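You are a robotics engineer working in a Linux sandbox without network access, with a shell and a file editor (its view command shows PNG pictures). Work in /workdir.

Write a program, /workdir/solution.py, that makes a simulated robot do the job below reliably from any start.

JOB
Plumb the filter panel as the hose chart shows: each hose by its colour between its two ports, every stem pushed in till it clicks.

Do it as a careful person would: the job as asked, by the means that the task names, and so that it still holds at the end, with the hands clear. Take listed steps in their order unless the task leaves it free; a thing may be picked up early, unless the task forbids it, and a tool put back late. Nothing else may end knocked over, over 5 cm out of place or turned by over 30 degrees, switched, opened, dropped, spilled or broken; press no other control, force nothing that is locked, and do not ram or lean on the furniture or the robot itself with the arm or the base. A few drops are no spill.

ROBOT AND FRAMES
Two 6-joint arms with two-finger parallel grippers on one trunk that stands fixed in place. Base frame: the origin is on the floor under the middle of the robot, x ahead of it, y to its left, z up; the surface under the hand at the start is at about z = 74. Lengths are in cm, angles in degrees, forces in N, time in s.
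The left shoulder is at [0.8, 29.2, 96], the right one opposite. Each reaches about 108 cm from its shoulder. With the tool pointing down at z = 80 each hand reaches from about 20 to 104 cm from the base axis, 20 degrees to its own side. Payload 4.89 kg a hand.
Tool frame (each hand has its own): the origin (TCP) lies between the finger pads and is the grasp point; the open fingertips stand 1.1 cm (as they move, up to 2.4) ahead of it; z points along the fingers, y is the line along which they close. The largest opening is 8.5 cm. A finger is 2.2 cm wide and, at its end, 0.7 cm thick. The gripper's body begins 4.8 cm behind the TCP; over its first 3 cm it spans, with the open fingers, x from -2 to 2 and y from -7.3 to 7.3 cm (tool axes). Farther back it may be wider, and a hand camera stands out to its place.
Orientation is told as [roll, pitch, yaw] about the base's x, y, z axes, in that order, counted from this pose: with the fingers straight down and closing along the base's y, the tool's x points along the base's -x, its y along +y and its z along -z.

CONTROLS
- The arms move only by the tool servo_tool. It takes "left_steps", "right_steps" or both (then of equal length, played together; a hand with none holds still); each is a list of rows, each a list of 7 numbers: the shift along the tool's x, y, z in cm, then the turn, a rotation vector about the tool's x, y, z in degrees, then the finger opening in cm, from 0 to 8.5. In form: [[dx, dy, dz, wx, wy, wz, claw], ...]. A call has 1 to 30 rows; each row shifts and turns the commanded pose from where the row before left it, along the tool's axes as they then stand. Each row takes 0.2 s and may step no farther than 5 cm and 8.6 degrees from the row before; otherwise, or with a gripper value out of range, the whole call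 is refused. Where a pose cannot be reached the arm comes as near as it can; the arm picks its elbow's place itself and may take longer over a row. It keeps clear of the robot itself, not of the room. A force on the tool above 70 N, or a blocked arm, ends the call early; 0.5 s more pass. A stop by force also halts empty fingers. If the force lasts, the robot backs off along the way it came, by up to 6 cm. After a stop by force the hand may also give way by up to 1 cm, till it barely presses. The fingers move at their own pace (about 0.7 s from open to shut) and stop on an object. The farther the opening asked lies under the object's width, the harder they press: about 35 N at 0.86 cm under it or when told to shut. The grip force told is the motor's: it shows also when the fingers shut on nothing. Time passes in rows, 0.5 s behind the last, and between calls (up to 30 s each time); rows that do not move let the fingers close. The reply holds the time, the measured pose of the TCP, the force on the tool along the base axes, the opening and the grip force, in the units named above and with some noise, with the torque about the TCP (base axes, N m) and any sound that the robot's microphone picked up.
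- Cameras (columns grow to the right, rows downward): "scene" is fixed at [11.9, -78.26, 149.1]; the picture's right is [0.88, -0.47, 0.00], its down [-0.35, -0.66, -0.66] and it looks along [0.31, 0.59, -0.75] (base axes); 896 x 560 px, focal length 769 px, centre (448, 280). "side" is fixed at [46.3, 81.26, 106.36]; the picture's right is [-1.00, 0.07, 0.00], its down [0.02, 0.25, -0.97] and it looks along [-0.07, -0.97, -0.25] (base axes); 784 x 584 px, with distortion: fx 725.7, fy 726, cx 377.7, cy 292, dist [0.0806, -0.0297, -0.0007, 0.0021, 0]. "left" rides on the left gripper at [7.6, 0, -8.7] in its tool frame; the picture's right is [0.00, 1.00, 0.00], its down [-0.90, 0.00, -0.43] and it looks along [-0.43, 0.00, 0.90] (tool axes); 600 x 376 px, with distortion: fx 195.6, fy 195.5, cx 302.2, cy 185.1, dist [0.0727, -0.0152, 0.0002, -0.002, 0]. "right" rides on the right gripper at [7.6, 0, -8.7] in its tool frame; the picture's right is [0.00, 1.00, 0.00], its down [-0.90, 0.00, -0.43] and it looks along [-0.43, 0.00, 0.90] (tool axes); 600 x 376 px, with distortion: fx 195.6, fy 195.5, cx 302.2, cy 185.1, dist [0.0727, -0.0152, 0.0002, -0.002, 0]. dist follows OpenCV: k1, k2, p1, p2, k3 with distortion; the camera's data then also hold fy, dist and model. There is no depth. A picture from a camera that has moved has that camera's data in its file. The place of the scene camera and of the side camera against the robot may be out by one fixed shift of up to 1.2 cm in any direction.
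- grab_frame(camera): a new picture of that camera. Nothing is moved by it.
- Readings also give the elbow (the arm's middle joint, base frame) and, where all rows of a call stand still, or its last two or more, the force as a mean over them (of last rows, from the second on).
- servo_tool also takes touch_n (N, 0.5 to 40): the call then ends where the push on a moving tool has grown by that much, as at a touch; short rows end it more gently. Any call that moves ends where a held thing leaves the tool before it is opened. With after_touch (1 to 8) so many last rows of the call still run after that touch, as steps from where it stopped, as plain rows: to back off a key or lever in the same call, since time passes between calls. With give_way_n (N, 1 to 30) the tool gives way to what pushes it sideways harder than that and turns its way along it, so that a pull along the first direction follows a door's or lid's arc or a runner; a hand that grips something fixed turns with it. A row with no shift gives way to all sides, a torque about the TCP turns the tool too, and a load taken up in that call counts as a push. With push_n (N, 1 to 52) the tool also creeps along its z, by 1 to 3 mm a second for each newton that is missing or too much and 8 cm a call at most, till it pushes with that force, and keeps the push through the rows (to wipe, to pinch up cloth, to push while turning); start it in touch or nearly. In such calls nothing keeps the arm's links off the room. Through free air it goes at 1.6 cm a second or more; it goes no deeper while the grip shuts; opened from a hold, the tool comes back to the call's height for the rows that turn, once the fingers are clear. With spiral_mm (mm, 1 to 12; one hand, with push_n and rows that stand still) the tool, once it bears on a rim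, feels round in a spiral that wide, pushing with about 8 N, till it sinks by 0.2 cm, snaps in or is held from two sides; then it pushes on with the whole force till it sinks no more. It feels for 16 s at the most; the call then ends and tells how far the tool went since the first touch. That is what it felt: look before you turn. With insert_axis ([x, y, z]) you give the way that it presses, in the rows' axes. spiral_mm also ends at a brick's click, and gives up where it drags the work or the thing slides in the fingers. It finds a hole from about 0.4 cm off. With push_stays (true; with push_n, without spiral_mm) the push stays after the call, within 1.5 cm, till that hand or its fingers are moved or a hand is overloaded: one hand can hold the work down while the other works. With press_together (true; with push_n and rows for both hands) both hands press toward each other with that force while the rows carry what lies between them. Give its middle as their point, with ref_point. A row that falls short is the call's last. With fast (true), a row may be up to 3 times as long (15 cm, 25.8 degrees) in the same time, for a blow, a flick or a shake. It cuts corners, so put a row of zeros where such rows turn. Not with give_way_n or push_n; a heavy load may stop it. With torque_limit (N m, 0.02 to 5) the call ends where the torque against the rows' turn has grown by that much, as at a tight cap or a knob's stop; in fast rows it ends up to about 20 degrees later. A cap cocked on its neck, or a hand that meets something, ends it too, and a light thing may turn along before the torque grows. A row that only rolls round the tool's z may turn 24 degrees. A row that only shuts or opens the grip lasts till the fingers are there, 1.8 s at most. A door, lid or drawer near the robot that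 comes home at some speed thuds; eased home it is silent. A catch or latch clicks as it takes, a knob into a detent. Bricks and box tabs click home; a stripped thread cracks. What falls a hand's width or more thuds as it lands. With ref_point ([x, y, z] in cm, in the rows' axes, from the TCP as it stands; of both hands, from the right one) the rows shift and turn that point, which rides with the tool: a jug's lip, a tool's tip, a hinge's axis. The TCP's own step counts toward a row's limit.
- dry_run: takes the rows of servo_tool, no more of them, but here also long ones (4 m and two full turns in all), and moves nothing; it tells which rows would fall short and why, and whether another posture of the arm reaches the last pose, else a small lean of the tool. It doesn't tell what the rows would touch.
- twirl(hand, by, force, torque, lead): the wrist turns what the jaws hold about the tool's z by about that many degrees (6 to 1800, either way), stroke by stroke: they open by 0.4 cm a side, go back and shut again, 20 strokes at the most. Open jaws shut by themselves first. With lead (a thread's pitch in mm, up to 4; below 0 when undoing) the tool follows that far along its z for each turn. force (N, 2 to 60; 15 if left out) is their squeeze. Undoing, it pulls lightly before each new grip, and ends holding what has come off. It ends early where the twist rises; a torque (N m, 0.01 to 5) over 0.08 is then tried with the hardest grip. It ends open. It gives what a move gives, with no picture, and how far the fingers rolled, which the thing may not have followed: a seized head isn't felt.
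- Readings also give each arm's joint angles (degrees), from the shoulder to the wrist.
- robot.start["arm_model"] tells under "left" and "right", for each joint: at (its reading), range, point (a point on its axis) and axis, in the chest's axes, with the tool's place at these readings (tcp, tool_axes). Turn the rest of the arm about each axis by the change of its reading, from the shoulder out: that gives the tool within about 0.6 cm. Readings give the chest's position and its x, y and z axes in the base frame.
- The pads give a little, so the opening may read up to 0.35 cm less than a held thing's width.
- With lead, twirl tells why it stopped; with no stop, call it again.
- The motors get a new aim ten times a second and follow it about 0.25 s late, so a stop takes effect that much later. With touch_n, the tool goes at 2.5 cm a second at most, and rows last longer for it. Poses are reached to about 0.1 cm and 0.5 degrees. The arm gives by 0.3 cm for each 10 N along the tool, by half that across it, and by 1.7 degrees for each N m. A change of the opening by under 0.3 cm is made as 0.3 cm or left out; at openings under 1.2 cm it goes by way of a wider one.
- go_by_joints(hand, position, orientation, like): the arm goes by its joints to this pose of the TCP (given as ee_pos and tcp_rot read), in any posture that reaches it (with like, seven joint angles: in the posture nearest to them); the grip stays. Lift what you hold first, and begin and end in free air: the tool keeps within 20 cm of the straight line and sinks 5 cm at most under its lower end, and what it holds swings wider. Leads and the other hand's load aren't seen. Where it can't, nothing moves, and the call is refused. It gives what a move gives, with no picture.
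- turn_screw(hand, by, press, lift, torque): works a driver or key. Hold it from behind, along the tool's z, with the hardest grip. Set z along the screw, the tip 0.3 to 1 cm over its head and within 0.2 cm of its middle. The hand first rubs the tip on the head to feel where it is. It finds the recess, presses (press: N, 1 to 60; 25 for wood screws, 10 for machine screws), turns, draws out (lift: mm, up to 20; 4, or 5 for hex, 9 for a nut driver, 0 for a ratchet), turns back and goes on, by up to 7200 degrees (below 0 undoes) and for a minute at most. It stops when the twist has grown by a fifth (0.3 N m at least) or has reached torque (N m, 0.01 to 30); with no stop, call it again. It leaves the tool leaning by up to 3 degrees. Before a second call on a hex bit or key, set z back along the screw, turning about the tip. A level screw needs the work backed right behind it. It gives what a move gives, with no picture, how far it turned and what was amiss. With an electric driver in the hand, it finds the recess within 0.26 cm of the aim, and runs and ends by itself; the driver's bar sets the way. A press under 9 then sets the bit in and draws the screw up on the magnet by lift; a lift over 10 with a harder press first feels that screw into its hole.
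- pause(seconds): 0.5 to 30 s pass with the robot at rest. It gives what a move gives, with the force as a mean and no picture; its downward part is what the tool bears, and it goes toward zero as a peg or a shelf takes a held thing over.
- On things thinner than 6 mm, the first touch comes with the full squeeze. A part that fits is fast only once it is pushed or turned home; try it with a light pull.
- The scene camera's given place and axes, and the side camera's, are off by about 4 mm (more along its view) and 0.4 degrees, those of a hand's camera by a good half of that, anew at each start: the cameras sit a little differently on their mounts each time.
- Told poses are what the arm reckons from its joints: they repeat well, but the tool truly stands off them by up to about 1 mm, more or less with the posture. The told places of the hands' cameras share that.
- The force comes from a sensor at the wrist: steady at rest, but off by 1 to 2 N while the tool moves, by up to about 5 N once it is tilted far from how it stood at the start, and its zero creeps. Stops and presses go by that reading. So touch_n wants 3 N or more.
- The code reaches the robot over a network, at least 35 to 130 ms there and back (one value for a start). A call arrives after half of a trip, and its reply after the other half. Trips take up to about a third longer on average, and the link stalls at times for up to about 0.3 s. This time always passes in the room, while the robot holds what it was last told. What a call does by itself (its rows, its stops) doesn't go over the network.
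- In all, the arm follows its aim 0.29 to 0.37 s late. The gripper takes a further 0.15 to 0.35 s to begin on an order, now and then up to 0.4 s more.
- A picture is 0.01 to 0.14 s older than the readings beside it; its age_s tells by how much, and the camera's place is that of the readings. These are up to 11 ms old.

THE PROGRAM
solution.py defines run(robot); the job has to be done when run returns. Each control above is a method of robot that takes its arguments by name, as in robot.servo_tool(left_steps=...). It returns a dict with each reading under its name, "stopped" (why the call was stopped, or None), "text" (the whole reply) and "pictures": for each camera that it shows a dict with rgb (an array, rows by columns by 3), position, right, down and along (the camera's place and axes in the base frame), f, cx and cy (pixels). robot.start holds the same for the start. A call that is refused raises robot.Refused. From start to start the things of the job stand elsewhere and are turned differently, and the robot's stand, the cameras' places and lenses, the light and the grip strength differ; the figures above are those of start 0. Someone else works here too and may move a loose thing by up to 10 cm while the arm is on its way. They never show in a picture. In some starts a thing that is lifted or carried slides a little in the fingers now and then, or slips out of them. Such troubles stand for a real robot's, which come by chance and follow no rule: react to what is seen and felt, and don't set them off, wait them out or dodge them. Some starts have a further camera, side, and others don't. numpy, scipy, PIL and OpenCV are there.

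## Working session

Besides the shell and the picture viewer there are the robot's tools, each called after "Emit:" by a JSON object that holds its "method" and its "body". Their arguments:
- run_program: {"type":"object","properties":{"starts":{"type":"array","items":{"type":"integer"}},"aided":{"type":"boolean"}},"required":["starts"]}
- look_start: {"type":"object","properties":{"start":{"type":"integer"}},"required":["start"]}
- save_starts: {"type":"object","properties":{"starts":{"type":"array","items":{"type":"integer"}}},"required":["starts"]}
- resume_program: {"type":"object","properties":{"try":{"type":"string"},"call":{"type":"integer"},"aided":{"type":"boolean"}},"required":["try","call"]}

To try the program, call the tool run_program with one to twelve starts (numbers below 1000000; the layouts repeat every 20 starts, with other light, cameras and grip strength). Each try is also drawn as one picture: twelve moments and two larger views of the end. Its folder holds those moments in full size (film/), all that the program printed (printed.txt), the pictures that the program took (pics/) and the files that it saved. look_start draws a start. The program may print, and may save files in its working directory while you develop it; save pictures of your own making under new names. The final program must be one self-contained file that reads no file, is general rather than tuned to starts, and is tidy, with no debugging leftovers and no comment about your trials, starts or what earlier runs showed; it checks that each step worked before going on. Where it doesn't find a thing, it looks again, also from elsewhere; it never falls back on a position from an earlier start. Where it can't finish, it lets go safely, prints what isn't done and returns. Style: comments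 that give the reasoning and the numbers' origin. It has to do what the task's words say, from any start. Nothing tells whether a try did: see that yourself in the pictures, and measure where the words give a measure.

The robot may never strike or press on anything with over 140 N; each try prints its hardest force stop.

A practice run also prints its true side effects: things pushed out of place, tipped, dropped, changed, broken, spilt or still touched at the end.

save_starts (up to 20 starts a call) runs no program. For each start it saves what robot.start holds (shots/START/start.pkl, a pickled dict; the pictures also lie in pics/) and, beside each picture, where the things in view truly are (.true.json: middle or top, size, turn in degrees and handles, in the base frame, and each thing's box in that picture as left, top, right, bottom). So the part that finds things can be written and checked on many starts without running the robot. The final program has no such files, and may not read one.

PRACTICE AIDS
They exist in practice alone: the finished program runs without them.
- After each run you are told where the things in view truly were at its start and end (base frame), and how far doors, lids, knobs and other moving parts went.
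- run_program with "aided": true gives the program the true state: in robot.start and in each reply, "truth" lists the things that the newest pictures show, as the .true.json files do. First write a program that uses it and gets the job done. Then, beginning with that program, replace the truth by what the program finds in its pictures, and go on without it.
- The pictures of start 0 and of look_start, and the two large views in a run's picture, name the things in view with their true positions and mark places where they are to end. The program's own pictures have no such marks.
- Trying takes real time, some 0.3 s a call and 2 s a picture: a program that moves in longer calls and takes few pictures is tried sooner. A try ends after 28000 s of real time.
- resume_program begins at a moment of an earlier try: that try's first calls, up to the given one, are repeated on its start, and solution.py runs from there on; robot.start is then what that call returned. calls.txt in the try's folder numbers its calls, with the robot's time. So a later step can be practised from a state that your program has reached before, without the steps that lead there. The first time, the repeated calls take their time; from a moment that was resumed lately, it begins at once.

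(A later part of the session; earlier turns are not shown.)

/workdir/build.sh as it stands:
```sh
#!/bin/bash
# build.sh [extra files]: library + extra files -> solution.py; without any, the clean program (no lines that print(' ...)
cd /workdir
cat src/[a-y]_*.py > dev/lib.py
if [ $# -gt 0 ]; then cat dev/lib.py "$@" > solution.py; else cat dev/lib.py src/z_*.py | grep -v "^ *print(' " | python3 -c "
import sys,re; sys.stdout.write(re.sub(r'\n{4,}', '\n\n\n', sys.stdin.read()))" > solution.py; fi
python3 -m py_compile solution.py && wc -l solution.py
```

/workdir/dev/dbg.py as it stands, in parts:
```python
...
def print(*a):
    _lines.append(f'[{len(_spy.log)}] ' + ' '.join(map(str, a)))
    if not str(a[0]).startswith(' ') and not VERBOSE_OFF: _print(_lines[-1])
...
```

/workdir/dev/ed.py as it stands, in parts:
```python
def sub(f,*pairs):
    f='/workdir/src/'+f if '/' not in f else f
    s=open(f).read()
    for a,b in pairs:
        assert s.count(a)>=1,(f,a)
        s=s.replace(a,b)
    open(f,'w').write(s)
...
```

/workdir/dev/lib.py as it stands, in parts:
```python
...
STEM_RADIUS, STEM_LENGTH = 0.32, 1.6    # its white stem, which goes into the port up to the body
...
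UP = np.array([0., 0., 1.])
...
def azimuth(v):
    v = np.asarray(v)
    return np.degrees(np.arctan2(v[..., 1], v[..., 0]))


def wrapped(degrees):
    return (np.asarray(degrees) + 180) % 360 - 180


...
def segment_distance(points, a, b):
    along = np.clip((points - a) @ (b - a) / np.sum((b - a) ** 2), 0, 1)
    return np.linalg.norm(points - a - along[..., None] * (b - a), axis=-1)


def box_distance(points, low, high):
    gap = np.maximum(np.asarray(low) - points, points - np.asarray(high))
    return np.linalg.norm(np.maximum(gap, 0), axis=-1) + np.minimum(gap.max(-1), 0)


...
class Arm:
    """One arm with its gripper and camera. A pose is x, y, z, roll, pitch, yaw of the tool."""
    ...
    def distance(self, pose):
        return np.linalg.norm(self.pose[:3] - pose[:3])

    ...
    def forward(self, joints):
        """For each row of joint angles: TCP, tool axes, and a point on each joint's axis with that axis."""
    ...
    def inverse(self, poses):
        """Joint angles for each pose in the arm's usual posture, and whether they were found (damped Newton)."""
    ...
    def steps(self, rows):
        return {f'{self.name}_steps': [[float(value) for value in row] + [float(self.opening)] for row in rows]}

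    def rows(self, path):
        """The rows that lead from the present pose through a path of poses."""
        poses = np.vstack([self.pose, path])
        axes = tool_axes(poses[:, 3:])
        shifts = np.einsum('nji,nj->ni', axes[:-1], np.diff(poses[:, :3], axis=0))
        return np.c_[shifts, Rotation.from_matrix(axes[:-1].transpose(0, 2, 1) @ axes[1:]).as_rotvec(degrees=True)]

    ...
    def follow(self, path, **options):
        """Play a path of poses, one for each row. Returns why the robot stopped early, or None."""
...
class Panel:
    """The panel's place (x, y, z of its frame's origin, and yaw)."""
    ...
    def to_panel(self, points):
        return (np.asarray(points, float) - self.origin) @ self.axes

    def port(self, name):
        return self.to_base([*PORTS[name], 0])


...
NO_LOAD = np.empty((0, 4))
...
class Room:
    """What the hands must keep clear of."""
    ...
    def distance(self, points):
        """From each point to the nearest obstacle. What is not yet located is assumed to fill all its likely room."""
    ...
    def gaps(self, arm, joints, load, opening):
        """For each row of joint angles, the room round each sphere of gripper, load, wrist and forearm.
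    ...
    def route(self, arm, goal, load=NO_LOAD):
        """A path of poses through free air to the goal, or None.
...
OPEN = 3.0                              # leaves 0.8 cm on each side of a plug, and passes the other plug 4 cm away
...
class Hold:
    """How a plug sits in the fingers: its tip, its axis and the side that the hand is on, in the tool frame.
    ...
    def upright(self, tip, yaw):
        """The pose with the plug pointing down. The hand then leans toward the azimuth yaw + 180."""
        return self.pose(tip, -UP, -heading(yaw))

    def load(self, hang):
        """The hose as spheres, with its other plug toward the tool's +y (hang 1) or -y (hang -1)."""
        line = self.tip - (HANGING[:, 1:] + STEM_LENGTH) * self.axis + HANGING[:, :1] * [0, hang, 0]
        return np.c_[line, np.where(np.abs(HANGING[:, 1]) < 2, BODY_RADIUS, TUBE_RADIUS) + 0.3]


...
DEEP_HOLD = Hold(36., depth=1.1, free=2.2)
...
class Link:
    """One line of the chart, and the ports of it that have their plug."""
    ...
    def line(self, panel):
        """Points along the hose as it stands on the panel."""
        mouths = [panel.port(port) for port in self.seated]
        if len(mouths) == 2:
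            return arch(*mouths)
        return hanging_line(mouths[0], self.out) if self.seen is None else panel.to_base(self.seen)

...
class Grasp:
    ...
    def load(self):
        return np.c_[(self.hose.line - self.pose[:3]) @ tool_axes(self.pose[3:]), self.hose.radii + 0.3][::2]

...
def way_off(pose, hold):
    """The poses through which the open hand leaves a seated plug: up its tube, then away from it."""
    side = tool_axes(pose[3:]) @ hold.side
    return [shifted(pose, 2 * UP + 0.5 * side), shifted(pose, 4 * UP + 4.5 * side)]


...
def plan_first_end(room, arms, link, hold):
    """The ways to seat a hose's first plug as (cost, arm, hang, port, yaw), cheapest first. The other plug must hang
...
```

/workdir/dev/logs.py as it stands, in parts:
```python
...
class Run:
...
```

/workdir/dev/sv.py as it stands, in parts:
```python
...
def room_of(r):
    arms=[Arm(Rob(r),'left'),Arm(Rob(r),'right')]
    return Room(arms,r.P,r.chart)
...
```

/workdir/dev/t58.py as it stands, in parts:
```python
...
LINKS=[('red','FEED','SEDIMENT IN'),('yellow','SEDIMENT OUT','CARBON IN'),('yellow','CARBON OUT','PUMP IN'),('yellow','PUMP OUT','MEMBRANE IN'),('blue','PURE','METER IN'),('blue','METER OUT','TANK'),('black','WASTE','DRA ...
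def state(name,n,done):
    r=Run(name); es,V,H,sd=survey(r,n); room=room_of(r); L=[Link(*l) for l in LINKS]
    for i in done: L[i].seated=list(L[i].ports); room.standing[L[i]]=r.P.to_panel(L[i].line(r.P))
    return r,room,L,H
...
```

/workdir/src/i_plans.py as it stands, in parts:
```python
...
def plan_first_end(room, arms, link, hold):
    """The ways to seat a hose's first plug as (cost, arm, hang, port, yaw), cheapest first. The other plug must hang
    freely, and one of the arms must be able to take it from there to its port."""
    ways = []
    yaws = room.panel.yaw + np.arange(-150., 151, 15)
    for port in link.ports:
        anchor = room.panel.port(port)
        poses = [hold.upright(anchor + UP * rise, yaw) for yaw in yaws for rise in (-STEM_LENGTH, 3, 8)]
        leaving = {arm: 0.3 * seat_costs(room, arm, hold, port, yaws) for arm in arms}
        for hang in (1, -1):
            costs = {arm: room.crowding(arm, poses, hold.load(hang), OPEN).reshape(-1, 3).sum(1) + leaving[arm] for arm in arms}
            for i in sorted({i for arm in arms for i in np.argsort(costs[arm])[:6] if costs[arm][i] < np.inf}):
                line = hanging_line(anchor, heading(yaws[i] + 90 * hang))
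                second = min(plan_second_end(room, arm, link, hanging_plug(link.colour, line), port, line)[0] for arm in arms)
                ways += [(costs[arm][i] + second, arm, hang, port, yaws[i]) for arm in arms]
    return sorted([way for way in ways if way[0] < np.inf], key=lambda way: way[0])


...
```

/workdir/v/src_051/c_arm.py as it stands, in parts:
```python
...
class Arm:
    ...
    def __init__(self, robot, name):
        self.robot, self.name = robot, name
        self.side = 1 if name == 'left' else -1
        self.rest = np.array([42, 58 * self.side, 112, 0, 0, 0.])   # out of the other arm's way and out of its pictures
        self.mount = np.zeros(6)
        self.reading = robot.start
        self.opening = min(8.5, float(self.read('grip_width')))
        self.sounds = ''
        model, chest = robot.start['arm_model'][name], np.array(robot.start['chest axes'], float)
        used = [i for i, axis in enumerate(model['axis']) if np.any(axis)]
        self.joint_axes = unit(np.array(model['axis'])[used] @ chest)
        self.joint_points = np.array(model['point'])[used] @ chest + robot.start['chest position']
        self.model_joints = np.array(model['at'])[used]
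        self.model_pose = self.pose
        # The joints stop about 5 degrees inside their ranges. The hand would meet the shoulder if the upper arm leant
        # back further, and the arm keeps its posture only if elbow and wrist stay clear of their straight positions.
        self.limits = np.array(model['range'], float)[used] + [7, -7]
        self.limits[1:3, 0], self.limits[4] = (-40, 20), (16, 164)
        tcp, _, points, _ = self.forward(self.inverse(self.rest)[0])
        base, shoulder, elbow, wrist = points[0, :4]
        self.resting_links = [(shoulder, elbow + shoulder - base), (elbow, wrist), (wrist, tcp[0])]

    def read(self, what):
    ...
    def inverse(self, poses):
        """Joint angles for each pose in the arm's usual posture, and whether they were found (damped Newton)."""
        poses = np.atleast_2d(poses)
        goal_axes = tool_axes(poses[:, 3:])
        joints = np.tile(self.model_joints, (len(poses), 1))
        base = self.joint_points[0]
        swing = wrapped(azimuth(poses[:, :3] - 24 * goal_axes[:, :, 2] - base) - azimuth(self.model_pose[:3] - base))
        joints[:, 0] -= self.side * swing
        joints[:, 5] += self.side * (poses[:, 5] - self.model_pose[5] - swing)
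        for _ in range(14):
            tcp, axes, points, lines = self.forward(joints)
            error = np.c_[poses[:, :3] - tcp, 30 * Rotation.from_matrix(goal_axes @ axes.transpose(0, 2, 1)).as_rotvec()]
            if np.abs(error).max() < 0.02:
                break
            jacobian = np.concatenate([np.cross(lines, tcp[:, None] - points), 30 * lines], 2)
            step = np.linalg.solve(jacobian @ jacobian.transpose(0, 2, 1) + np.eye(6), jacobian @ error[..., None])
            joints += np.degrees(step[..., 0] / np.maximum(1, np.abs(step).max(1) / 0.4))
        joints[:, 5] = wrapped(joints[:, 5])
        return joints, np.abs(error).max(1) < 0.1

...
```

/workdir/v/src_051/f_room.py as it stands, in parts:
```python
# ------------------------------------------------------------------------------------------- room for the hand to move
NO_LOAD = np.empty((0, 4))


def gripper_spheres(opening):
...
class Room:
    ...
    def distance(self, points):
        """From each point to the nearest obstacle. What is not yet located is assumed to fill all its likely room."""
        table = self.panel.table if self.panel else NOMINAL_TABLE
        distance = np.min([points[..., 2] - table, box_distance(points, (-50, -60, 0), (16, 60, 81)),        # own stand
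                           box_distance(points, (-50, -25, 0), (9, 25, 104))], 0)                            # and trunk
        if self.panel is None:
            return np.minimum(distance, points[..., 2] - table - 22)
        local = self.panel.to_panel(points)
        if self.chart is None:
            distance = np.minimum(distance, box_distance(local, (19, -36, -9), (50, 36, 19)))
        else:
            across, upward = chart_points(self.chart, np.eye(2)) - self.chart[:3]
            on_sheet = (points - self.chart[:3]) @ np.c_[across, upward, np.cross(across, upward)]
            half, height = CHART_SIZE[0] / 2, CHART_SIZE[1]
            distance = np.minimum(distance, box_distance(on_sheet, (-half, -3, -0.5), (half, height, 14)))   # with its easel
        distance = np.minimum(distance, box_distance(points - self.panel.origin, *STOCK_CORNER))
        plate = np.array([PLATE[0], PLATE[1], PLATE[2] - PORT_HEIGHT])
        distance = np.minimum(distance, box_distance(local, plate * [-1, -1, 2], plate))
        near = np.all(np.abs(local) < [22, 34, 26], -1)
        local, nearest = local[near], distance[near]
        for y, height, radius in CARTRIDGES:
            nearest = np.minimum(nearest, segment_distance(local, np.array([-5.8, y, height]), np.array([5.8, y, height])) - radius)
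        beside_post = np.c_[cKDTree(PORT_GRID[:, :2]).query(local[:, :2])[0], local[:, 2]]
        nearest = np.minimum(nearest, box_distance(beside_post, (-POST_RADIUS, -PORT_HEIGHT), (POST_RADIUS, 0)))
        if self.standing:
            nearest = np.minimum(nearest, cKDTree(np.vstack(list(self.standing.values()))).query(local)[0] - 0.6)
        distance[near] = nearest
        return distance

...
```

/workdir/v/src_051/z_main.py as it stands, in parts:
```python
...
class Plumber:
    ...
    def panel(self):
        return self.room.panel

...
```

```bash
cd /workdir/dev && cat > t62.py <<'E'
from t58 import *
import sys
from multiprocessing import Pool
places=pickle.load(open('places.pkl','rb'))
def one(a):
    k,d=a
    n,p,c=places[k]; r=Run(n); room=room_of(r); room.panel=Panel(p+d); room.chart=c+d*[1,1,1,0]
    L=[Link(*l) for l in LINKS]; out=[]
    for link in L:
        ways=plan_first_end(room,room.arms,link,Hold()); arm=room.arms[link.colour in('blue','black')]
        mine=[w for w in ways if w[1] is arm]
        out.append(f"{min([w[0] for w in mine]+[999]):3.0f}/{len(mine):<2d}({len(ways)-len(mine):2d})")
        link.seated=list(link.ports); room.standing[link]=room.panel.to_panel(link.line(room.panel))
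    return f'{k:2d} {(p+d).round(1)} '+' '.join(out)
if __name__=='__main__':
    jobs=[(k,np.zeros(4)) for k in places]+[(k,np.array(d)) for k in (0,6,12) for d in ([-1,0,0,0],[-3,0,0,0],[0,5,0,0],[0,-5,0,0],[0,0,0,3],[0,0,0,-3])]+[(k,np.array(d)) for k in (13,7) for d in ([2,0,0,0],[0,8,0,0],[0,-8,0,0])]
    with Pool(2) as P:
        for s in P.imap(one,jobs): print(s,flush=True)
E
OMP_NUM_THREADS=1 OPENBLAS_NUM_THREADS=1 timeout 570 python3 t62.py
```

```text
 0 [44.7 -9.8 81.2  2.5]  15/27(27)  29/8 (10)  33/2 ( 2)  30/5 ( 6)  24/17(11)  17/20( 8)  38/4 ( 0)
 1 [53.5 -4.7 81.2 -8.4]  15/36(29)  28/14(14)  29/7 ( 7)  27/6 ( 7)  20/16(11)  15/30(18)  20/9 ( 5)
 2 [57.4 -9.1 81.2  4.1]  15/34(31)  28/12(14)  29/6 ( 7)  28/7 ( 9)  22/17( 9)  15/26(13)  19/15( 7)
 3 [55.2 -3.6 81.2  2.1]  15/30(28)  28/14(14)  29/6 ( 7)  29/6 ( 7)  20/17(11)  15/33(19)  19/14( 8)
 4 [57.6 -4.5 81.2 -8.6]  15/35(28)  27/13(14)  29/7 ( 7)  27/7 ( 8)  20/16(10)  15/32(18)  18/13( 8)
 5 [ 52.3 -10.1  81.3   4.9]  15/33(32)  27/12(14)  29/6 ( 7)  29/6 ( 8)  22/17( 9)  15/26( 9)  20/8 ( 1)
 6 [42.7 -5.  81.3 12.5]  15/23(27)  27/6 ( 8)  34/1 ( 1)  30/5 ( 7)  24/17(11)  17/23(14) 999/0 ( 0)
 7 [69.3 11.3 81.3 -0.1]  17/32(22)  29/13(12)  29/7 ( 7)  31/5 ( 5)  22/13(10)  15/30(21)  19/14(12)
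 8 [53.4  4.5 81.3  1.4]  15/31(26)  27/14(14)  29/7 ( 7)  27/6 ( 7)  20/16(11)  15/32(24)  19/14(14)
 9 [64.   4.8 81.2 -7.2]  17/32(25)  29/13(12)  29/7 ( 7)  27/6 ( 6)  21/16(10)  15/31(21)  18/14(13)
10 [60.1 -9.7 81.2 12.6]  15/31(32)  29/13(15)  29/7 ( 8)  31/5 ( 7)  22/15( 5)  15/25( 8)  19/16( 6)
11 [60.2  4.5 81.2  5. ]  16/33(29)  29/13(13)  29/7 ( 7)  29/6 ( 6)  22/15(11)  15/32(22)  18/15(13)
12 [45.4 -4.5 81.2 -7.2]  15/33(30)  27/14(14)  33/6 ( 6)  27/6 ( 7)  21/16(11)  16/20(14)  43/3 ( 1)
13 [ 78.2  -0.4  81.3 -13.1]  17/29(23)  29/11(12)  29/6 ( 7)  31/5 ( 5)  22/14( 8)  15/26(15)  18/15(11)
14 [ 55.6 -10.1  81.2  -7.3]  15/33(29)  28/13(14)  29/7 ( 7)  27/6 ( 7)  20/16( 8)  15/27(12)  19/9 ( 4)
15 [69.9  1.  81.2  4.3]  17/30(25)  29/13(12)  29/7 ( 7)  32/5 ( 5)  22/13( 8)  15/26(14)  18/16(10)
16 [54.4 -0.3 81.2 -9.5]  15/35(28)  28/14(13)  29/7 ( 7)  29/6 ( 7)  22/16(11)  15/31(23)  19/11( 8)
17 [60.4 -5.1 81.2 12.3]  16/30(29)  29/12(13)  29/6 ( 7)  31/6 ( 7)  22/17( 7)  15/25( 9)  19/16( 8)
18 [55.6  0.8 81.2 -6.2]  16/34(27)  29/14(14)  29/7 ( 7)  27/6 ( 7)  20/16(11)  15/33(23)  18/12(11)
19 [64.9  5.3 81.2  7.6]  16/33(25)  29/13(12)  29/7 ( 7)  31/6 ( 5)  22/13(11)  15/30(17)  18/16(12)
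 0 [43.7 -9.8 81.2  2.5]  15/27(27)  29/7 (10)  33/1 ( 2)  31/5 ( 6)  25/15( 7)  17/18( 7) 999/0 ( 0)
 0 [41.7 -9.8 81.2  2.5]  15/27(29)  30/6 ( 9) 999/0 ( 1)  31/5 ( 6)  26/15( 5)  19/18( 7) 999/0 ( 0)
 0 [44.7 -4.8 81.2  2.5]  15/30(26)  29/6 (10)  33/2 ( 2)  29/6 ( 7)  22/17(11)  17/23(17)  36/4 ( 0)
 0 [ 44.7 -14.8  81.2   2.5]  15/28(30)  29/8 ( 9)  34/2 ( 2)  32/5 ( 7)  25/14( 4)  20/18( 4)  56/1 ( 0)
 0 [44.7 -9.8 81.2  5.5]  15/26(27)  29/8 (10)  33/2 ( 2)  31/5 ( 7)  23/16(10)  18/19( 7)  36/4 ( 0)
 0 [44.7 -9.8 81.2 -0.5]  15/29(27)  29/8 (10)  33/2 ( 3)  29/6 ( 7)  23/17( 9)  17/18( 8)  40/3 ( 0)
 6 [41.7 -5.  81.3 12.5]  15/23(27)  27/6 ( 8) 999/0 ( 1)  30/5 ( 7)  24/17(11)  18/27(13) 999/0 ( 0)
 6 [39.7 -5.  81.3 12.5]  15/23(26)  28/6 ( 8) 999/0 ( 1)  30/6 ( 7)  26/16(12)  18/22(10) 999/0 ( 0)
 6 [42.7 -0.  81.3 12.5]  15/25(26)  27/6 ( 8) 999/0 ( 1)  28/5 ( 6)  23/17(13)  16/27(19)  39/5 ( 2)
 6 [ 42.7 -10.   81.3  12.5]  15/25(29)  27/7 ( 8)  33/1 ( 1)  31/6 ( 7)  25/17( 8)  18/20( 6) 999/0 ( 0)
 6 [42.7 -5.  81.3 15.5]  15/22(27)  27/6 ( 8)  33/1 ( 1)  30/6 ( 7)  23/17(11)  17/26(15)  39/2 ( 0)
 6 [42.7 -5.  81.3  9.5]  15/26(28)  27/7 ( 9)  34/1 ( 1)  29/5 ( 6)  24/17(11)  17/22(14)  50/1 ( 0)
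12 [44.4 -4.5 81.2 -7.2]  15/34(31)  27/12(14)  33/2 ( 4)  28/6 ( 7)  21/16(11)  17/19(13)  45/3 ( 1)
12 [42.4 -4.5 81.2 -7.2]  15/32(31)  27/8 (10)  39/1 ( 3)  28/6 ( 7)  22/16( 9)  18/14( 8) 999/0 ( 0)
12 [45.4  0.5 81.2 -7.2]  15/35(29)  27/13(13)  33/6 ( 7)  27/6 ( 7)  20/16(13)  16/24(21)  42/4 ( 3)
12 [45.4 -9.5 81.2 -7.2]  15/33(31)  27/14(14)  33/4 ( 5)  29/6 ( 7)  22/16( 8)  17/16( 8)  42/3 ( 0)
12 [45.4 -4.5 81.2 -4.2]  15/32(30)  27/13(14)  33/4 ( 6)  27/6 ( 7)  20/16(11)  16/23(16)  42/4 ( 0)
12 [ 45.4  -4.5  81.2 -10.2]  15/35(31)  27/14(14)  33/7 ( 7)  28/6 ( 7)  21/16(11)  16/20(16)  45/3 ( 0)
13 [ 80.2  -0.4  81.3 -13.1]  17/29(18)  30/11(11)  29/6 ( 7)  31/5 ( 5)  22/13( 6)  15/26(13)  18/15(11)
13 [ 78.2   7.6  81.3 -13.1]  18/30(16)  29/12( 9)  29/6 ( 7)  31/5 ( 5)  22/13(10)  15/27(18)  18/14(12)
13 [ 78.2  -8.4  81.3 -13.1]  18/30(23)  29/11(12)  29/6 ( 7)  32/4 ( 5)  22/14( 4)  15/24(10)  18/17( 9)
 7 [71.3 11.3 81.3 -0.1]  17/31(21)  29/12(11)  29/7 ( 7)  32/5 ( 5)  22/14(10)  15/29(20)  19/14(12)
 7 [69.3 19.3 81.3 -0.1]  16/31(16)  29/13( 9)  29/7 ( 7)  32/6 ( 5)  22/12(10)  15/27(22)  18/15(15)
 7 [69.3  3.3 81.3 -0.1]  17/32(26)  29/12(12)  29/7 ( 7)  31/5 ( 5)  22/14(10)  15/29(17)  19/15(11)
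```

```bash
cd /workdir/dev && cat > t63.py <<'E'
from t58 import *
r,room,L,H=state('051_start66',1009,range(6)); link=L[6]; hold=DEEP_HOLD
for arm in room.arms:
    print(arm.name,'resting',[np.round(l,1).tolist() for l in arm.resting_links], arm.limits.tolist())
    for yaw in (-15,0,15,30,45,60):
        p=hold.upright(room.panel.port('WASTE') - UP * STEM_LENGTH, yaw)
        for q in (p,way_off(p,hold)[1]):
            j,f=arm.inverse(q); tcp,ax,links,_=arm.forward(j); g=room.gaps(arm,j,NO_LOAD,OPEN)[0]
            other=room.arms[arm is room.arms[0]]
            print('  ',yaw,j[0].round(),'wrist',links[0,4].round(1),'room',(room.distance(links[0,3:])-6.5).round(1),'other',np.min([segment_distance(links[0,3:],*l)-17.5 for l in other.resting_links],0).round(1),g.min().round(1),g.argmin())
E
python3 t63.py
```

```text
left resting [[[15.6, 32.0, 96.0], [7.3, 23.1, 136.7]], [[-2.3, 33.1, 136.7], [26.0, 60.2, 136.2]], [[26.0, 60.2, 136.2], [42.0, 58.0, 112.0]]] [[-163.0, 163.0], [-40.0, 105.0], [20.0, 157.0], [-59.0, 266.0], [16.0, 164.0], [-168.0, 168.0]]
   -15 [ 56.  31. 117. 177. 113.  35.] wrist [18.8 -0.8 99.2] room [3.7 3.3 4.8] other [22.5 12.7  8.8] 0.1 12
   -15 [ 59.  23. 120. 171. 114.  38.] wrist [ 14.8   0.7 103.4] room [ 8.6 -0.7  9.5] other [21.5 13.   7.3] -0.7 1
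   0 [ 59.  32. 112. 164. 120.  53.] wrist [ 18.3  -4.1 100.5] room [5.1 2.8 5.9] other [18.8  9.3  6.5] 1.1 20
   0 [ 63.  26. 113. 157. 122.  58.] wrist [ 14.3  -3.6 104.9] room [10.2 -1.1  9. ] other [16.6  8.4  3.9] -1.1 1
   15 [ 60.  33. 105. 149. 125.  72.] wrist [ 18.8  -7.5 102.2] room [6.4 3.3 6.8] other [15.7  5.8  4.8] 1.1 20
   15 [ 65.  29. 104. 140. 125.  77.] wrist [ 15.1  -8.3 106.7] room [11.3  0.2  9.5] other [12.3  3.6  1. ] 0.2 1
   30 [ 61.  35.  98. 132. 126.  91.] wrist [ 20.4 -11.1 104.1] room [6.6 4.9 6. ] other [13.3  2.6  3.7] 1.1 20
   30 [ 65.  33.  94. 123. 126.  96.] wrist [ 17.1 -13.  108.6] room [13.6  2.8 10.9] other [ 9.2 -0.9 -0.7] -1.8 32
   45 [ 60.  38.  89. 116. 125. 109.] wrist [ 22.8 -14.4 105.9] room [6.8 7.4 4.6] other [12.2  0.4  3.5] -0.1 24
   45 [ 64.  37.  83. 107. 124. 113.] wrist [ 20.2 -17.4 110.3] room [17.   6.4  9.7] other [ 8.  -3.8 -0.8] -3.8 1
   60 [ 59.  41.  81. 103. 121. 124.] wrist [ 26.  -17.3 107.3] room [21.6 10.8  3. ] other [12.7  0.2  4.2] -0.7 24
   60 [ 62.  42.  72.  93. 120. 128.] wrist [ 24.3 -21.1 111.6] room [21.1 10.6  7.9] other [ 9.2 -3.4  0.6] -3.4 1
right resting [[[15.6, -32.0, 96.0], [7.3, -23.1, 136.7]], [[-2.3, -33.1, 136.7], [26.0, -60.2, 136.2]], [[26.0, -60.2, 136.2], [42.0, -58.0, 112.0]]] [[-163.0, 163.0], [-40.0, 105.0], [20.0, 157.0], [-59.0, 266.0], [16.0, 164.0], [-168.0, 168.0]]
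   -15 [ 42.  16. 142. 180. 120.  51.] wrist [ 16.8 -14.3 100.3] room [9.8 1.3 4.8] other [37.5 27.  26. ] 0.1 12
   -15 [ 48.   7. 142. 166. 122.  58.] wrist [ 13.  -14.  104.9] room [ 7.  -2.4  9.5] other [34.9 25.6 22.9] -2.4 1
   0 [ 37.  17. 147. 194. 111.  32.] wrist [ 16.3 -17.3  99. ] room [8.7 0.8 5.9] other [41.  30.2 28.1] 0.8 1
   0 [ 43.   4. 149. 181. 114.  37.] wrist [ 12.2 -18.1 103.3] room [ 5.5 -3.3  9. ] other [39.7 29.9 26.3] -3.3 1
   15 [ 30.  17. 152. 203.  99.  13.] wrist [ 16.6 -20.2  98.3] room [8.9 1.1 6.8] other [44.6 33.2 30.6] 1.1 8
   15 [ 33.   2. 155. 192. 101.  15.] wrist [ 12.5 -21.7 102.3] room [ 6.3 -3.   9.5] other [44.5 33.7 29.8] -3.0 1
   30 [ 22.  16. 155. 206.  85.  -6.] wrist [ 17.7 -22.8  98.2] room [10.   2.2  6.1] other [47.9 35.8 33. ] 0.6 37
   30 [ 20.  -2. 160. 193.  84.  -8.] wrist [ 13.7 -24.9 102.2] room [ 8.4 -1.8 10.9] other [48.7 36.8 33.4] -1.8 1
   45 [ 14.  14. 156. 201.  72. -26.] wrist [ 19.4 -25.   98.8] room [11.7  3.9  4.7] other [50.4 38.  35.4] -0.1 24
   45 [  7.  -8. 161. 183.  69. -32.] wrist [ 15.9 -27.2 103. ] room [10.6  0.7  9.7] other [51.5 39.  36.8] -1.1 37
   60 [  7.  10. 155. 189.  62. -47.] wrist [ 21.8 -26.5 100. ] room [13.6  6.4  3.1] other [52.1 39.6 37.4] -0.7 24
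   60 [ -2. -12. 159. 166.  59. -56.] wrist [ 19.2 -29.  104.8] room [12.9  4.4  7.9] other [53.1 40.8 39.8] -0.4 37
```

View /workdir/start0/pics/000_side.png

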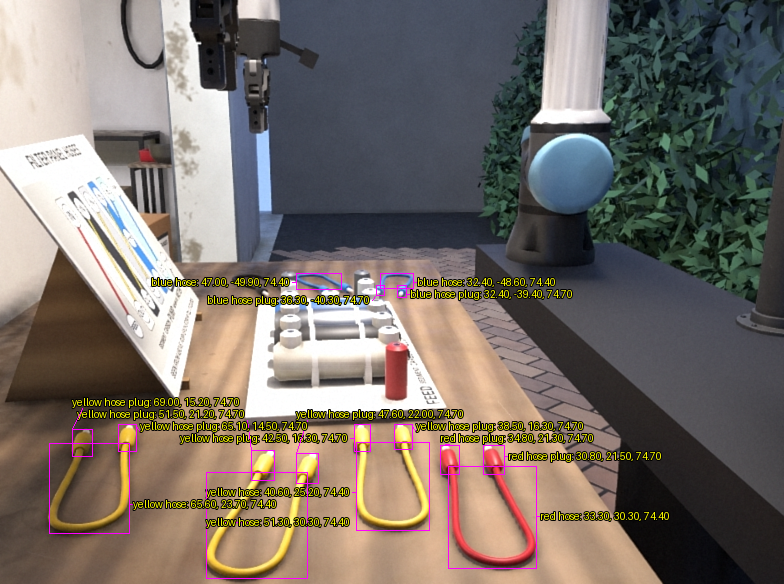

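```bash
cd /workdir && cat > dev/e8.py <<'E'

def run(robot):
    arms=[Arm(robot,'left'),Arm(robot,'right')]; room=Room(arms); hold=DEEP_HOLD
    for arm in arms:
        path=room.route(arm,arm.rest); arm.follow(path)
    for arm in arms:
        start=hold.upright(np.array([50,5*arm.side,95.]),0)
        path=room.route(arm,start); arm.follow(path)
        for y in (20,10,0,-10,-22):
            for yaw in (-30,0,30):
                poses=[hold.upright(np.array([x,y*arm.side,84.]),yaw) for x in np.arange(44,20,-1.)]
                j,f=arm.inverse(poses); links=arm.forward(j)[2]
                text=robot.dry_run(**arm.steps(arm.rows(np.array(poses))))['text']
                print(arm.name,y*arm.side,yaw,'|',text[:230].replace('\n',' '))
                import re
                m=re.search(r'[Rr]ows? (\d+)',text)
                if m:
                    i=int(m.group(1))-1; print('     at',i,j[i].round(),'wrist',links[i,3:].round(1).tolist())
        path=room.route(arm,arm.rest); arm.follow(path)
E
./build.sh dev/e8.py
```

```text
1272 solution.py
```

Emit:
{"method": "run_program", "body": {"starts": [6]}}

```text
start 6: the program ran to its end; ended at 24 s after 36 calls; force stops 0; side effects: none; picture: runs/052_start6/film.png
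truly, at the start (base frame, cm): red hose middle [31.1, 35.1, 74.4]; red hose plug middle [27.1, 26.9, 74.7], turned -7.0 degrees; red hose plug middle [31.0, 25.9, 74.7], turned 162.0 degrees; yellow hose middle [40.4, 35.0, 74.4]; yellow hose plug middle [38.0, 26.2, 74.7], turned 3.0 degrees; yellow hose plug middle [42.0, 26.0, 74.7], turned 172.0 degrees; yellow hose middle [50.2, 33.2, 74.4]; yellow hose plug middle [47.5, 24.5, 74.7], turned 1.0 degrees; yellow hose plug middle [51.4, 24.1, 74.7], turned 169.0 degrees; yellow hose middle [68.2, 29.6, 74.4]; yellow hose plug middle [66.8, 20.6, 74.7], turned 10.0 degrees; yellow hose plug middle [70.8, 20.9, 74.7], turned 178.0 degrees; blue hose middle [37.0, -42.5, 74.4]; blue hose plug middle [31.5, -35.2, 74.7], turned 44.0 degrees; blue hose plug middle [35.1, -33.6, 74.7], turned 178.0 degrees; blue hose middle [44.1, -40.9, 74.4]
truly, at the end (base frame, cm): red hose middle [31.1, 35.1, 74.4]; red hose plug middle [27.1, 26.9, 74.7], turned -7.0 degrees; red hose plug middle [31.0, 25.9, 74.7], turned 162.0 degrees; yellow hose middle [40.4, 35.0, 74.4]; yellow hose plug middle [38.0, 26.2, 74.7], turned 3.0 degrees; yellow hose plug middle [42.0, 26.0, 74.7], turned 172.0 degrees; yellow hose middle [50.2, 33.2, 74.4]; yellow hose plug middle [47.5, 24.5, 74.7], turned 1.0 degrees; yellow hose plug middle [51.4, 24.1, 74.7], turned 169.0 degrees; yellow hose middle [68.2, 29.6, 74.4]; yellow hose plug middle [66.8, 20.6, 74.7], turned 10.0 degrees; yellow hose plug middle [70.8, 20.9, 74.7], turned 178.0 degrees; blue hose middle [37.0, -42.5, 74.4]; blue hose plug middle [31.5, -35.2, 74.7], turned 44.0 degrees; blue hose plug middle [35.1, -33.6, 74.7], turned 178.0 degrees; blue hose middle [44.1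, -40.9, 74.4]
], [19.5, -20.6, 109.1], [28.7, -26.8, 100.3]]
right -20 -30 | every row is in reach
right -20 0 | right hand would fall short: row 11, 12, 13, 14, 15, 16, 17, 18, 19, 20, 21, 22, 23, 24 (row 11: the arm would meet the robot's body; short by 0.8 cm and 0.0 degrees; no clear posture reaches the last pose from here; it does with 
     at 10 [ 28.  -5. 160. 187. 106.  24.] wrist [[17.2, -35.2, 103.0], [11.2, -24.0, 103.0], [24.5, -20.0, 100.3]]
right -20 30 | right hand would fall short: row 5, 6, 7, 8, 9, 10, 11, 12, 13, 14, 15, 16, 17, 18, 19, 20, 21, 22, 23, 24 (row 5: the arm would meet the robot's body; short by 0.8 cm and 0.0 degrees; no clear posture reaches the last pose from h
     at 4 [  2.  -6. 160. 187.  74. -23.] wrist [[18.8, -40.8, 103.0], [18.3, -28.1, 103.0], [31.8, -24.8, 100.3]]
right -10 -30 | every row is in reach
right -10 0 | every row is in reach
right -10 30 | right hand would fall short: row 18, 19, 20, 21, 22, 23, 24 (row 18: the arm would meet the robot's body; short by 0.8 cm and 0.0 degrees; no clear posture reaches the last pose from here; it does with the tool turned by [-10.0, -
     at 17 [ 41.  -3. 159. 192.  96.   9.] wrist [[15.8, -32.7, 102.6], [7.5, -23.0, 102.6], [18.7, -14.8, 100.3]]
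right 0 -30 | every row is in reach
right 0 0 | every row is in reach
right 0 30 | every row is in reach
right 10 -30 | every row is in reach
right 10 0 | every row is in reach
right 10 30 | every row is in reach
right 22 -30 | right hand would fall short: row 8, 9, 10, 11, 12, 13, 14, 15, 16, 17, 18, 19, 20, 21, 22, 23, 24 (row 8: the arm would meet the other arm; short by 0.8 cm and 0.0 degrees; no clear posture reaches the last pose from here)
     at 7 [ 66.  42.  77. 114. 126.  97.] wrist [[31.1, 15.4, 109.1], [19.6, 20.6, 109.1], [28.7, 26.8, 100.3]]
right 22 0 | right hand would fall short: row 11, 12, 13, 14, 15, 16, 17, 18, 19, 20, 21, 22, 23, 24 (row 11: the arm would meet the other arm; short by 1.1 cm and 0.0 degrees; no clear posture reaches the last pose from here)
     at 10 [ 67.  35.  95. 146. 123.  62.] wrist [[26.5, 8.2, 105.6], [14.8, 13.1, 105.6], [24.5, 22.0, 100.3]]
right 22 30 | right hand would fall short: row 17, 18, 19, 20, 21, 22, 23, 24 (row 17: the arm would meet the other arm; short by 0.4 cm and 0.0 degrees; no clear posture reaches the last pose from here; it does with the tool turned by [21.0, 1
     at 16 [ 68.  30. 109. 169. 111.  32.] wrist [[23.1, 1.4, 103.4], [11.4, 6.3, 103.4], [19.8, 17.2, 100.3]]
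```

```bash
cd /workdir && cut -c1-170 runs/052_start6/printed.txt | sed -E 's/hand would fall short: row [0-9, ]+//' | head -60
```

```text
left 20 -30 | left (row 5: the arm would meet the robot's body; short
     at 4 [  2.  -6. 160. 187.  74. -23.] wrist [[18.8, 40.8, 103.0], [18.2, 28.1, 103.0], [31.7, 24.8, 100.3]]
left 20 0 | left (row 11: the arm would meet the robot's body; short by 0.9 cm and 0.0 d
     at 10 [ 28.  -5. 160. 187. 106.  24.] wrist [[17.2, 35.2, 103.0], [11.2, 24.0, 103.0], [24.4, 20.0, 100.3]]
left 20 30 | every row is in reach
left 10 -30 | left (row 18: the arm would meet the robot's body; short by 1.0 cm and 0.0 degrees; no clear posture r
     at 17 [ 41.  -3. 159. 192.  96.   9.] wrist [[15.8, 32.6, 102.6], [7.5, 23.0, 102.6], [18.7, 14.8, 100.3]]
left 10 0 | every row is in reach
left 10 30 | every row is in reach
left 0 -30 | every row is in reach
left 0 0 | every row is in reach
left 0 30 | every row is in reach
left -10 -30 | every row is in reach
left -10 0 | every row is in reach
left -10 30 | every row is in reach
left -22 -30 | left (row 17: the arm would meet the other arm; short by 0.5 cm and 0.0 degrees; no clear posture
     at 16 [ 68.  30. 109. 169. 111.  32.] wrist [[23.1, -1.4, 103.4], [11.3, -6.3, 103.4], [19.7, -17.2, 100.3]]
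left -22 0 | left (row 11: the arm would meet the other arm; short by 1.3 cm and 0.0 deg
     at 10 [ 67.  35.  95. 146. 123.  62.] wrist [[26.5, -8.2, 105.7], [14.8, -13.1, 105.7], [24.4, -22.0, 100.3]]
left -22 30 | left (row 8: the arm would meet the other arm; short by 0.6 cm a
     at 7 [ 66.  42.  77. 114. 126.  97.] wrist [[31.1, -15.4, 109.1], [19.5, -20.6, 109.1], [28.7, -26.8, 100.3]]
right -20 -30 | every row is in reach
right -20 0 | right (row 11: the arm would meet the robot's body; short by 0.8 cm and 0.
     at 10 [ 28.  -5. 160. 187. 106.  24.] wrist [[17.2, -35.2, 103.0], [11.2, -24.0, 103.0], [24.5, -20.0, 100.3]]
right -20 30 | right (row 5: the arm would meet the robot's body; sho
     at 4 [  2.  -6. 160. 187.  74. -23.] wrist [[18.8, -40.8, 103.0], [18.3, -28.1, 103.0], [31.8, -24.8, 100.3]]
right -10 -30 | every row is in reach
right -10 0 | every row is in reach
right -10 30 | right (row 18: the arm would meet the robot's body; short by 0.8 cm and 0.0 degrees; no clear posture
     at 17 [ 41.  -3. 159. 192.  96.   9.] wrist [[15.8, -32.7, 102.6], [7.5, -23.0, 102.6], [18.7, -14.8, 100.3]]
right 0 -30 | every row is in reach
right 0 0 | every row is in reach
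right 0 30 | every row is in reach
right 10 -30 | every row is in reach
right 10 0 | every row is in reach
right 10 30 | every row is in reach
right 22 -30 | right (row 8: the arm would meet the other arm; short by 0.8 cm
     at 7 [ 66.  42.  77. 114. 126.  97.] wrist [[31.1, 15.4, 109.1], [19.6, 20.6, 109.1], [28.7, 26.8, 100.3]]
right 22 0 | right (row 11: the arm would meet the other arm; short by 1.1 cm and 0.0 de
     at 10 [ 67.  35.  95. 146. 123.  62.] wrist [[26.5, 8.2, 105.6], [14.8, 13.1, 105.6], [24.5, 22.0, 100.3]]
right 22 30 | right (row 17: the arm would meet the other arm; short by 0.4 cm and 0.0 degrees; no clear posture
     at 16 [ 68.  30. 109. 169. 111.  32.] wrist [[23.1, 1.4, 103.4], [11.4, 6.3, 103.4], [19.8, 17.2, 100.3]]
```

```bash
cd /workdir && python3 - <<'E'
import sys; sys.path.insert(0,'dev')
from ed import sub
sub('src/f_room.py',
("""        distance = np.min([points[..., 2] - table, box_distance(points, (-50, -60, 0), (16, 60, 81)),        # own stand
                           box_distance(points, (-50, -25, 0), (9, 25, 104))], 0)                            # and trunk
""","""        shoulders = [segment_distance(points, arm.shoulder * [1, 1, 0], arm.shoulder) - 6.5 for arm in self.arms]
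        distance = np.min([points[..., 2] - table, *shoulders, *(box_distance(points, *box) for box in OWN_STAND)], 0)
"""),
("""NO_LOAD = np.empty((0, 4))
""","""NO_LOAD = np.empty((0, 4))
OWN_STAND = ((-50, -60, 0), (16, 60, 81)), ((-50, -25, 0), (-3, 25, 160))       # its top, and the post between the arms
"""))
sub('src/c_arm.py',
("""        self.model_joints = np.array(model['at'])[used]
""","""        self.shoulder = self.joint_points[0]
        self.model_joints = np.array(model['at'])[used]
"""),
("""        base = self.joint_points[0]
        swing = wrapped(azimuth(poses[:, :3] - 24 * goal_axes[:, :, 2] - base) - azimuth(self.model_pose[:3] - base))
""","""        wrists = poses[:, :3] - 24 * goal_axes[:, :, 2]
        swing = wrapped(azimuth(wrists - self.shoulder) - azimuth(self.model_pose[:3] - self.shoulder))
"""),
("""        base, shoulder, elbow, wrist = points[0, :4]
        self.resting_links = [(shoulder, elbow + shoulder - base), (elbow, wrist), (wrist, tcp[0])]
""","""        hinge, elbow, wrist = points[0, 1:4]
        self.resting_links = [(hinge, elbow + hinge - self.shoulder), (elbow, wrist), (wrist, tcp[0])]
"""))
E
./build.sh src/z_main.py dev/dbg.py; cd dev; python3 -c "
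from t58 import *
r=Run('051_start66'); room=room_of(r); print(room.arms[0].joint_points, room.arms[1].shoulder)"; sed -i 's/jobs=\[(k,np.zeros(4)) for k in places\]/jobs=[(k,np.zeros(4)) for k in (0,5,6,12,14)]/; s/+\[(k,np.array(d)) for k in (13,7).*$//' t62.py; OMP_NUM_THREADS=1 OPENBLAS_NUM_THREADS=1 timeout 570 python3 t62.py
```

```text
1836 solution.py
[[  6.01  41.99  95.99]
 [  3.8   28.37  95.99]
 [  6.24  41.24 138.49]
 [ 44.13  35.1  130.52]
 [ 42.1   22.56 130.52]
 [ 51.97  20.95 120.52]] [  6.01 -42.01  95.99]
 0 [44.7 -9.8 81.2  2.5]  15/30(28)  29/13(15)  32/6 ( 7)  30/4 ( 3)  24/17(11)  17/15( 7)  32/4 ( 0)
 5 [ 52.3 -10.1  81.3   4.9]  15/33(32)  27/12(14)  29/6 ( 7)  29/6 ( 8)  22/17( 9)  15/25( 9)  20/8 ( 1)
 6 [42.7 -5.  81.3 12.5]  15/26(30)  27/12(14)  30/6 ( 7)  30/5 ( 7)  24/17(11)  16/22(12)  25/7 ( 1)
12 [45.4 -4.5 81.2 -7.2]  15/33(30)  27/14(14)  29/7 ( 7)  27/6 ( 7)  21/16(11)  15/15( 9)  28/6 ( 3)
14 [ 55.6 -10.1  81.2  -7.3]  15/33(29)  28/13(14)  29/7 ( 7)  27/6 ( 7)  20/16( 8)  15/26(11)  19/9 ( 4)
 0 [43.7 -9.8 81.2  2.5]  15/30(28)  29/13(15)  33/5 ( 6)  31/3 ( 2)  25/15( 7)  17/15( 7)  34/3 ( 0)
 0 [41.7 -9.8 81.2  2.5]  15/27(27)  29/12(14)  33/5 ( 6)  31/1 ( 1)  26/15( 5)  18/17( 7)  39/3 ( 0)
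 0 [44.7 -4.8 81.2  2.5]  15/31(27)  29/12(14)  29/6 ( 7)  29/6 ( 7)  22/17(11)  16/18(12)  26/6 ( 1)
 0 [ 44.7 -14.8  81.2   2.5]  15/29(31)  29/12(14)  33/5 ( 6)  32/2 ( 2)  25/14( 4)  20/16( 4)  43/4 ( 0)
 0 [44.7 -9.8 81.2  5.5]  15/30(29)  29/13(15)  32/6 ( 7)  30/5 ( 7)  23/16(10)  17/16( 7)  31/4 ( 0)
 0 [44.7 -9.8 81.2 -0.5]  15/30(28)  29/12(14)  32/6 ( 7)  29/5 ( 4)  23/17( 9)  17/16( 7)  32/4 ( 1)
 6 [41.7 -5.  81.3 12.5]  15/26(30)  27/12(14)  30/6 ( 7)  30/5 ( 7)  24/17(11)  17/22(11)  27/5 ( 2)
 6 [39.7 -5.  81.3 12.5]  15/26(28)  27/12(14)  33/5 ( 6)  30/5 ( 6)  26/16(12)  17/19(10)  32/4 ( 0)
 6 [42.7 -0.  81.3 12.5]  15/27(27)  27/12(14)  29/6 ( 7)  28/5 ( 6)  23/17(13)  15/26(16)  20/8 ( 4)
 6 [ 42.7 -10.   81.3  12.5]  15/30(35)  27/13(14)  33/5 ( 6)  46/1 ( 1)  25/17( 8)  18/16( 6)  37/4 ( 0)
 6 [42.7 -5.  81.3 15.5]  15/26(30)  27/12(14)  30/6 ( 7)  30/6 ( 7)  23/17(11)  16/23(12)  25/7 ( 1)
 6 [42.7 -5.  81.3  9.5]  15/28(30)  27/13(15)  30/6 ( 7)  29/5 ( 6)  24/17(11)  16/20(12)  28/6 ( 1)
12 [44.4 -4.5 81.2 -7.2]  15/34(31)  27/14(14)  29/6 ( 7)  28/6 ( 7)  21/16(11)  15/13( 7)  29/6 ( 3)
12 [42.4 -4.5 81.2 -7.2]  15/32(31)  27/14(14)  30/6 ( 7)  28/6 ( 7)  22/16( 9)  15/11( 8)  33/5 ( 1)
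12 [45.4  0.5 81.2 -7.2]  15/35(29)  27/14(13)  31/7 ( 7)  27/6 ( 7)  20/16(13)  15/18(13)  22/8 ( 6)
12 [45.4 -9.5 81.2 -7.2]  15/34(32)  27/14(14)  30/6 ( 7)  29/5 ( 6)  22/16( 8)  16/15( 7)  35/4 ( 1)
12 [45.4 -4.5 81.2 -4.2]  15/32(30)  27/14(14)  29/6 ( 7)  27/6 ( 7)  20/16(11)  15/18(10)  27/7 ( 2)
12 [ 45.4  -4.5  81.2 -10.2]  15/35(31)  27/14(14)  29/7 ( 7)  28/6 ( 7)  21/16(11)  15/15(11)  30/6 ( 2)
```

```bash
cd /workdir && cp v/src_051/c_arm.py src/c_arm.py && python3 - <<'E'
import sys; sys.path.insert(0,'dev')
from ed import sub
sub('src/f_room.py',
("""        shoulders = [segment_distance(points, arm.shoulder * [1, 1, 0], arm.shoulder) - 6.5 for arm in self.arms]
        distance = np.min([points[..., 2] - table, *shoulders, *(box_distance(points, *box) for box in OWN_STAND)], 0)
""","""        distance = np.min([points[..., 2] - table, *(box_distance(points, *box) for box in OWN_STAND)], 0)
"""),
("(-3, 25, 160)","(0, 25, 104)"))
sub('src/i_plans.py',
("""            for i in sorted({i for arm in arms for i in np.argsort(costs[arm])[:6] if costs[arm][i] < np.inf}):
""","""            for i in np.flatnonzero(np.min(list(costs.values()), 0) < np.inf):
"""))
E
./build.sh src/z_main.py dev/dbg.py; cd dev; time OMP_NUM_THREADS=1 OPENBLAS_NUM_THREADS=1 timeout 570 python3 t62.py
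```

```text
1834 solution.py
 0 [44.7 -9.8 81.2  2.5]  15/50(48)  29/13(15)  32/6 ( 7)  30/4 ( 4)  24/21(11)  17/23( 7)  32/4 ( 0)
 5 [ 52.3 -10.1  81.3   4.9]  15/50(51)  27/12(14)  29/6 ( 7)  29/6 ( 8)  22/21( 9)  15/37(11)  20/10( 1)
 6 [42.7 -5.  81.3 12.5]  15/42(41)  27/12(14)  30/6 ( 7)  30/5 ( 8)  24/21(12)  16/25(12)  25/7 ( 1)
12 [45.4 -4.5 81.2 -7.2]  15/53(46)  27/14(14)  29/7 ( 7)  27/6 ( 7)  21/19(14)  15/19( 9)  28/6 ( 3)
14 [ 55.6 -10.1  81.2  -7.3]  15/52(50)  28/13(14)  29/7 ( 7)  27/6 ( 7)  20/19( 8)  15/37(13)  19/10( 4)
 0 [43.7 -9.8 81.2  2.5]  15/50(48)  29/13(15)  33/5 ( 6)  31/3 ( 3)  25/21( 7)  17/22( 7)  34/3 ( 0)
 0 [41.7 -9.8 81.2  2.5]  15/46(42)  29/12(14)  33/5 ( 6)  31/1 ( 2)  26/21( 5)  18/20( 7)  39/3 ( 0)
 0 [44.7 -4.8 81.2  2.5]  15/45(40)  29/12(14)  29/6 ( 7)  29/6 ( 7)  22/21(12)  15/22(12)  26/6 ( 1)
 0 [ 44.7 -14.8  81.2   2.5]  15/50(51)  29/12(14)  33/5 ( 6)  32/2 ( 3)  25/20( 4)  20/22( 4)  43/4 ( 0)
 0 [44.7 -9.8 81.2  5.5]  15/50(49)  29/13(15)  32/6 ( 7)  30/5 ( 8)  23/21(10)  17/25( 7)  31/4 ( 0)
 0 [44.7 -9.8 81.2 -0.5]  15/50(46)  29/12(14)  32/6 ( 7)  29/5 ( 4)  23/21( 9)  17/22( 7)  32/4 ( 1)
 6 [41.7 -5.  81.3 12.5]  15/40(41)  27/12(14)  33/6 ( 7)  30/5 ( 8)  24/21(12)  17/25(11)  27/5 ( 2)
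 6 [39.7 -5.  81.3 12.5]  15/36(38)  27/12(14)  33/6 ( 7)  30/5 ( 7)  26/21(14)  17/25(10)  32/4 ( 0)
 6 [42.7 -0.  81.3 12.5]  15/38(38)  27/12(14)  29/6 ( 7)  28/5 ( 7)  23/21(15)  15/32(16)  20/9 ( 4)
 6 [ 42.7 -10.   81.3  12.5]  15/44(45)  27/13(14)  33/5 ( 6)  46/1 ( 2)  25/21( 8)  18/24( 6)  37/4 ( 0)
 6 [42.7 -5.  81.3 15.5]  15/40(39)  27/12(14)  32/6 ( 7)  30/6 ( 8)  23/20(11)  16/28(13)  25/7 ( 1)
 6 [42.7 -5.  81.3  9.5]  15/42(40)  27/13(15)  30/6 ( 7)  29/5 ( 7)  24/21(11)  16/24(12)  28/6 ( 1)
12 [44.4 -4.5 81.2 -7.2]  15/51(44)  27/14(14)  29/6 ( 7)  28/6 ( 7)  21/19(14)  15/17( 7)  29/6 ( 3)
12 [42.4 -4.5 81.2 -7.2]  15/47(42)  27/14(14)  30/6 ( 7)  28/6 ( 7)  22/19(10)  15/15( 9)  34/5 ( 1)
12 [45.4  0.5 81.2 -7.2]  15/50(38)  27/14(13)  31/7 ( 7)  27/6 ( 7)  20/19(17)  15/21(16)  22/8 ( 6)
12 [45.4 -9.5 81.2 -7.2]  15/53(50)  27/14(14)  30/6 ( 7)  29/5 ( 6)  22/19( 8)  16/18( 7)  35/4 ( 1)
12 [45.4 -4.5 81.2 -4.2]  15/51(44)  27/14(14)  29/6 ( 7)  27/6 ( 7)  20/19(13)  15/21(10)  27/7 ( 2)
12 [ 45.4  -4.5  81.2 -10.2]  15/55(46)  27/14(14)  29/7 ( 7)  28/6 ( 7)  21/19(14)  15/18(11)  30/6 ( 2)
real	2m57.658s
user	5m46.457s
sys	0m0.197s
```

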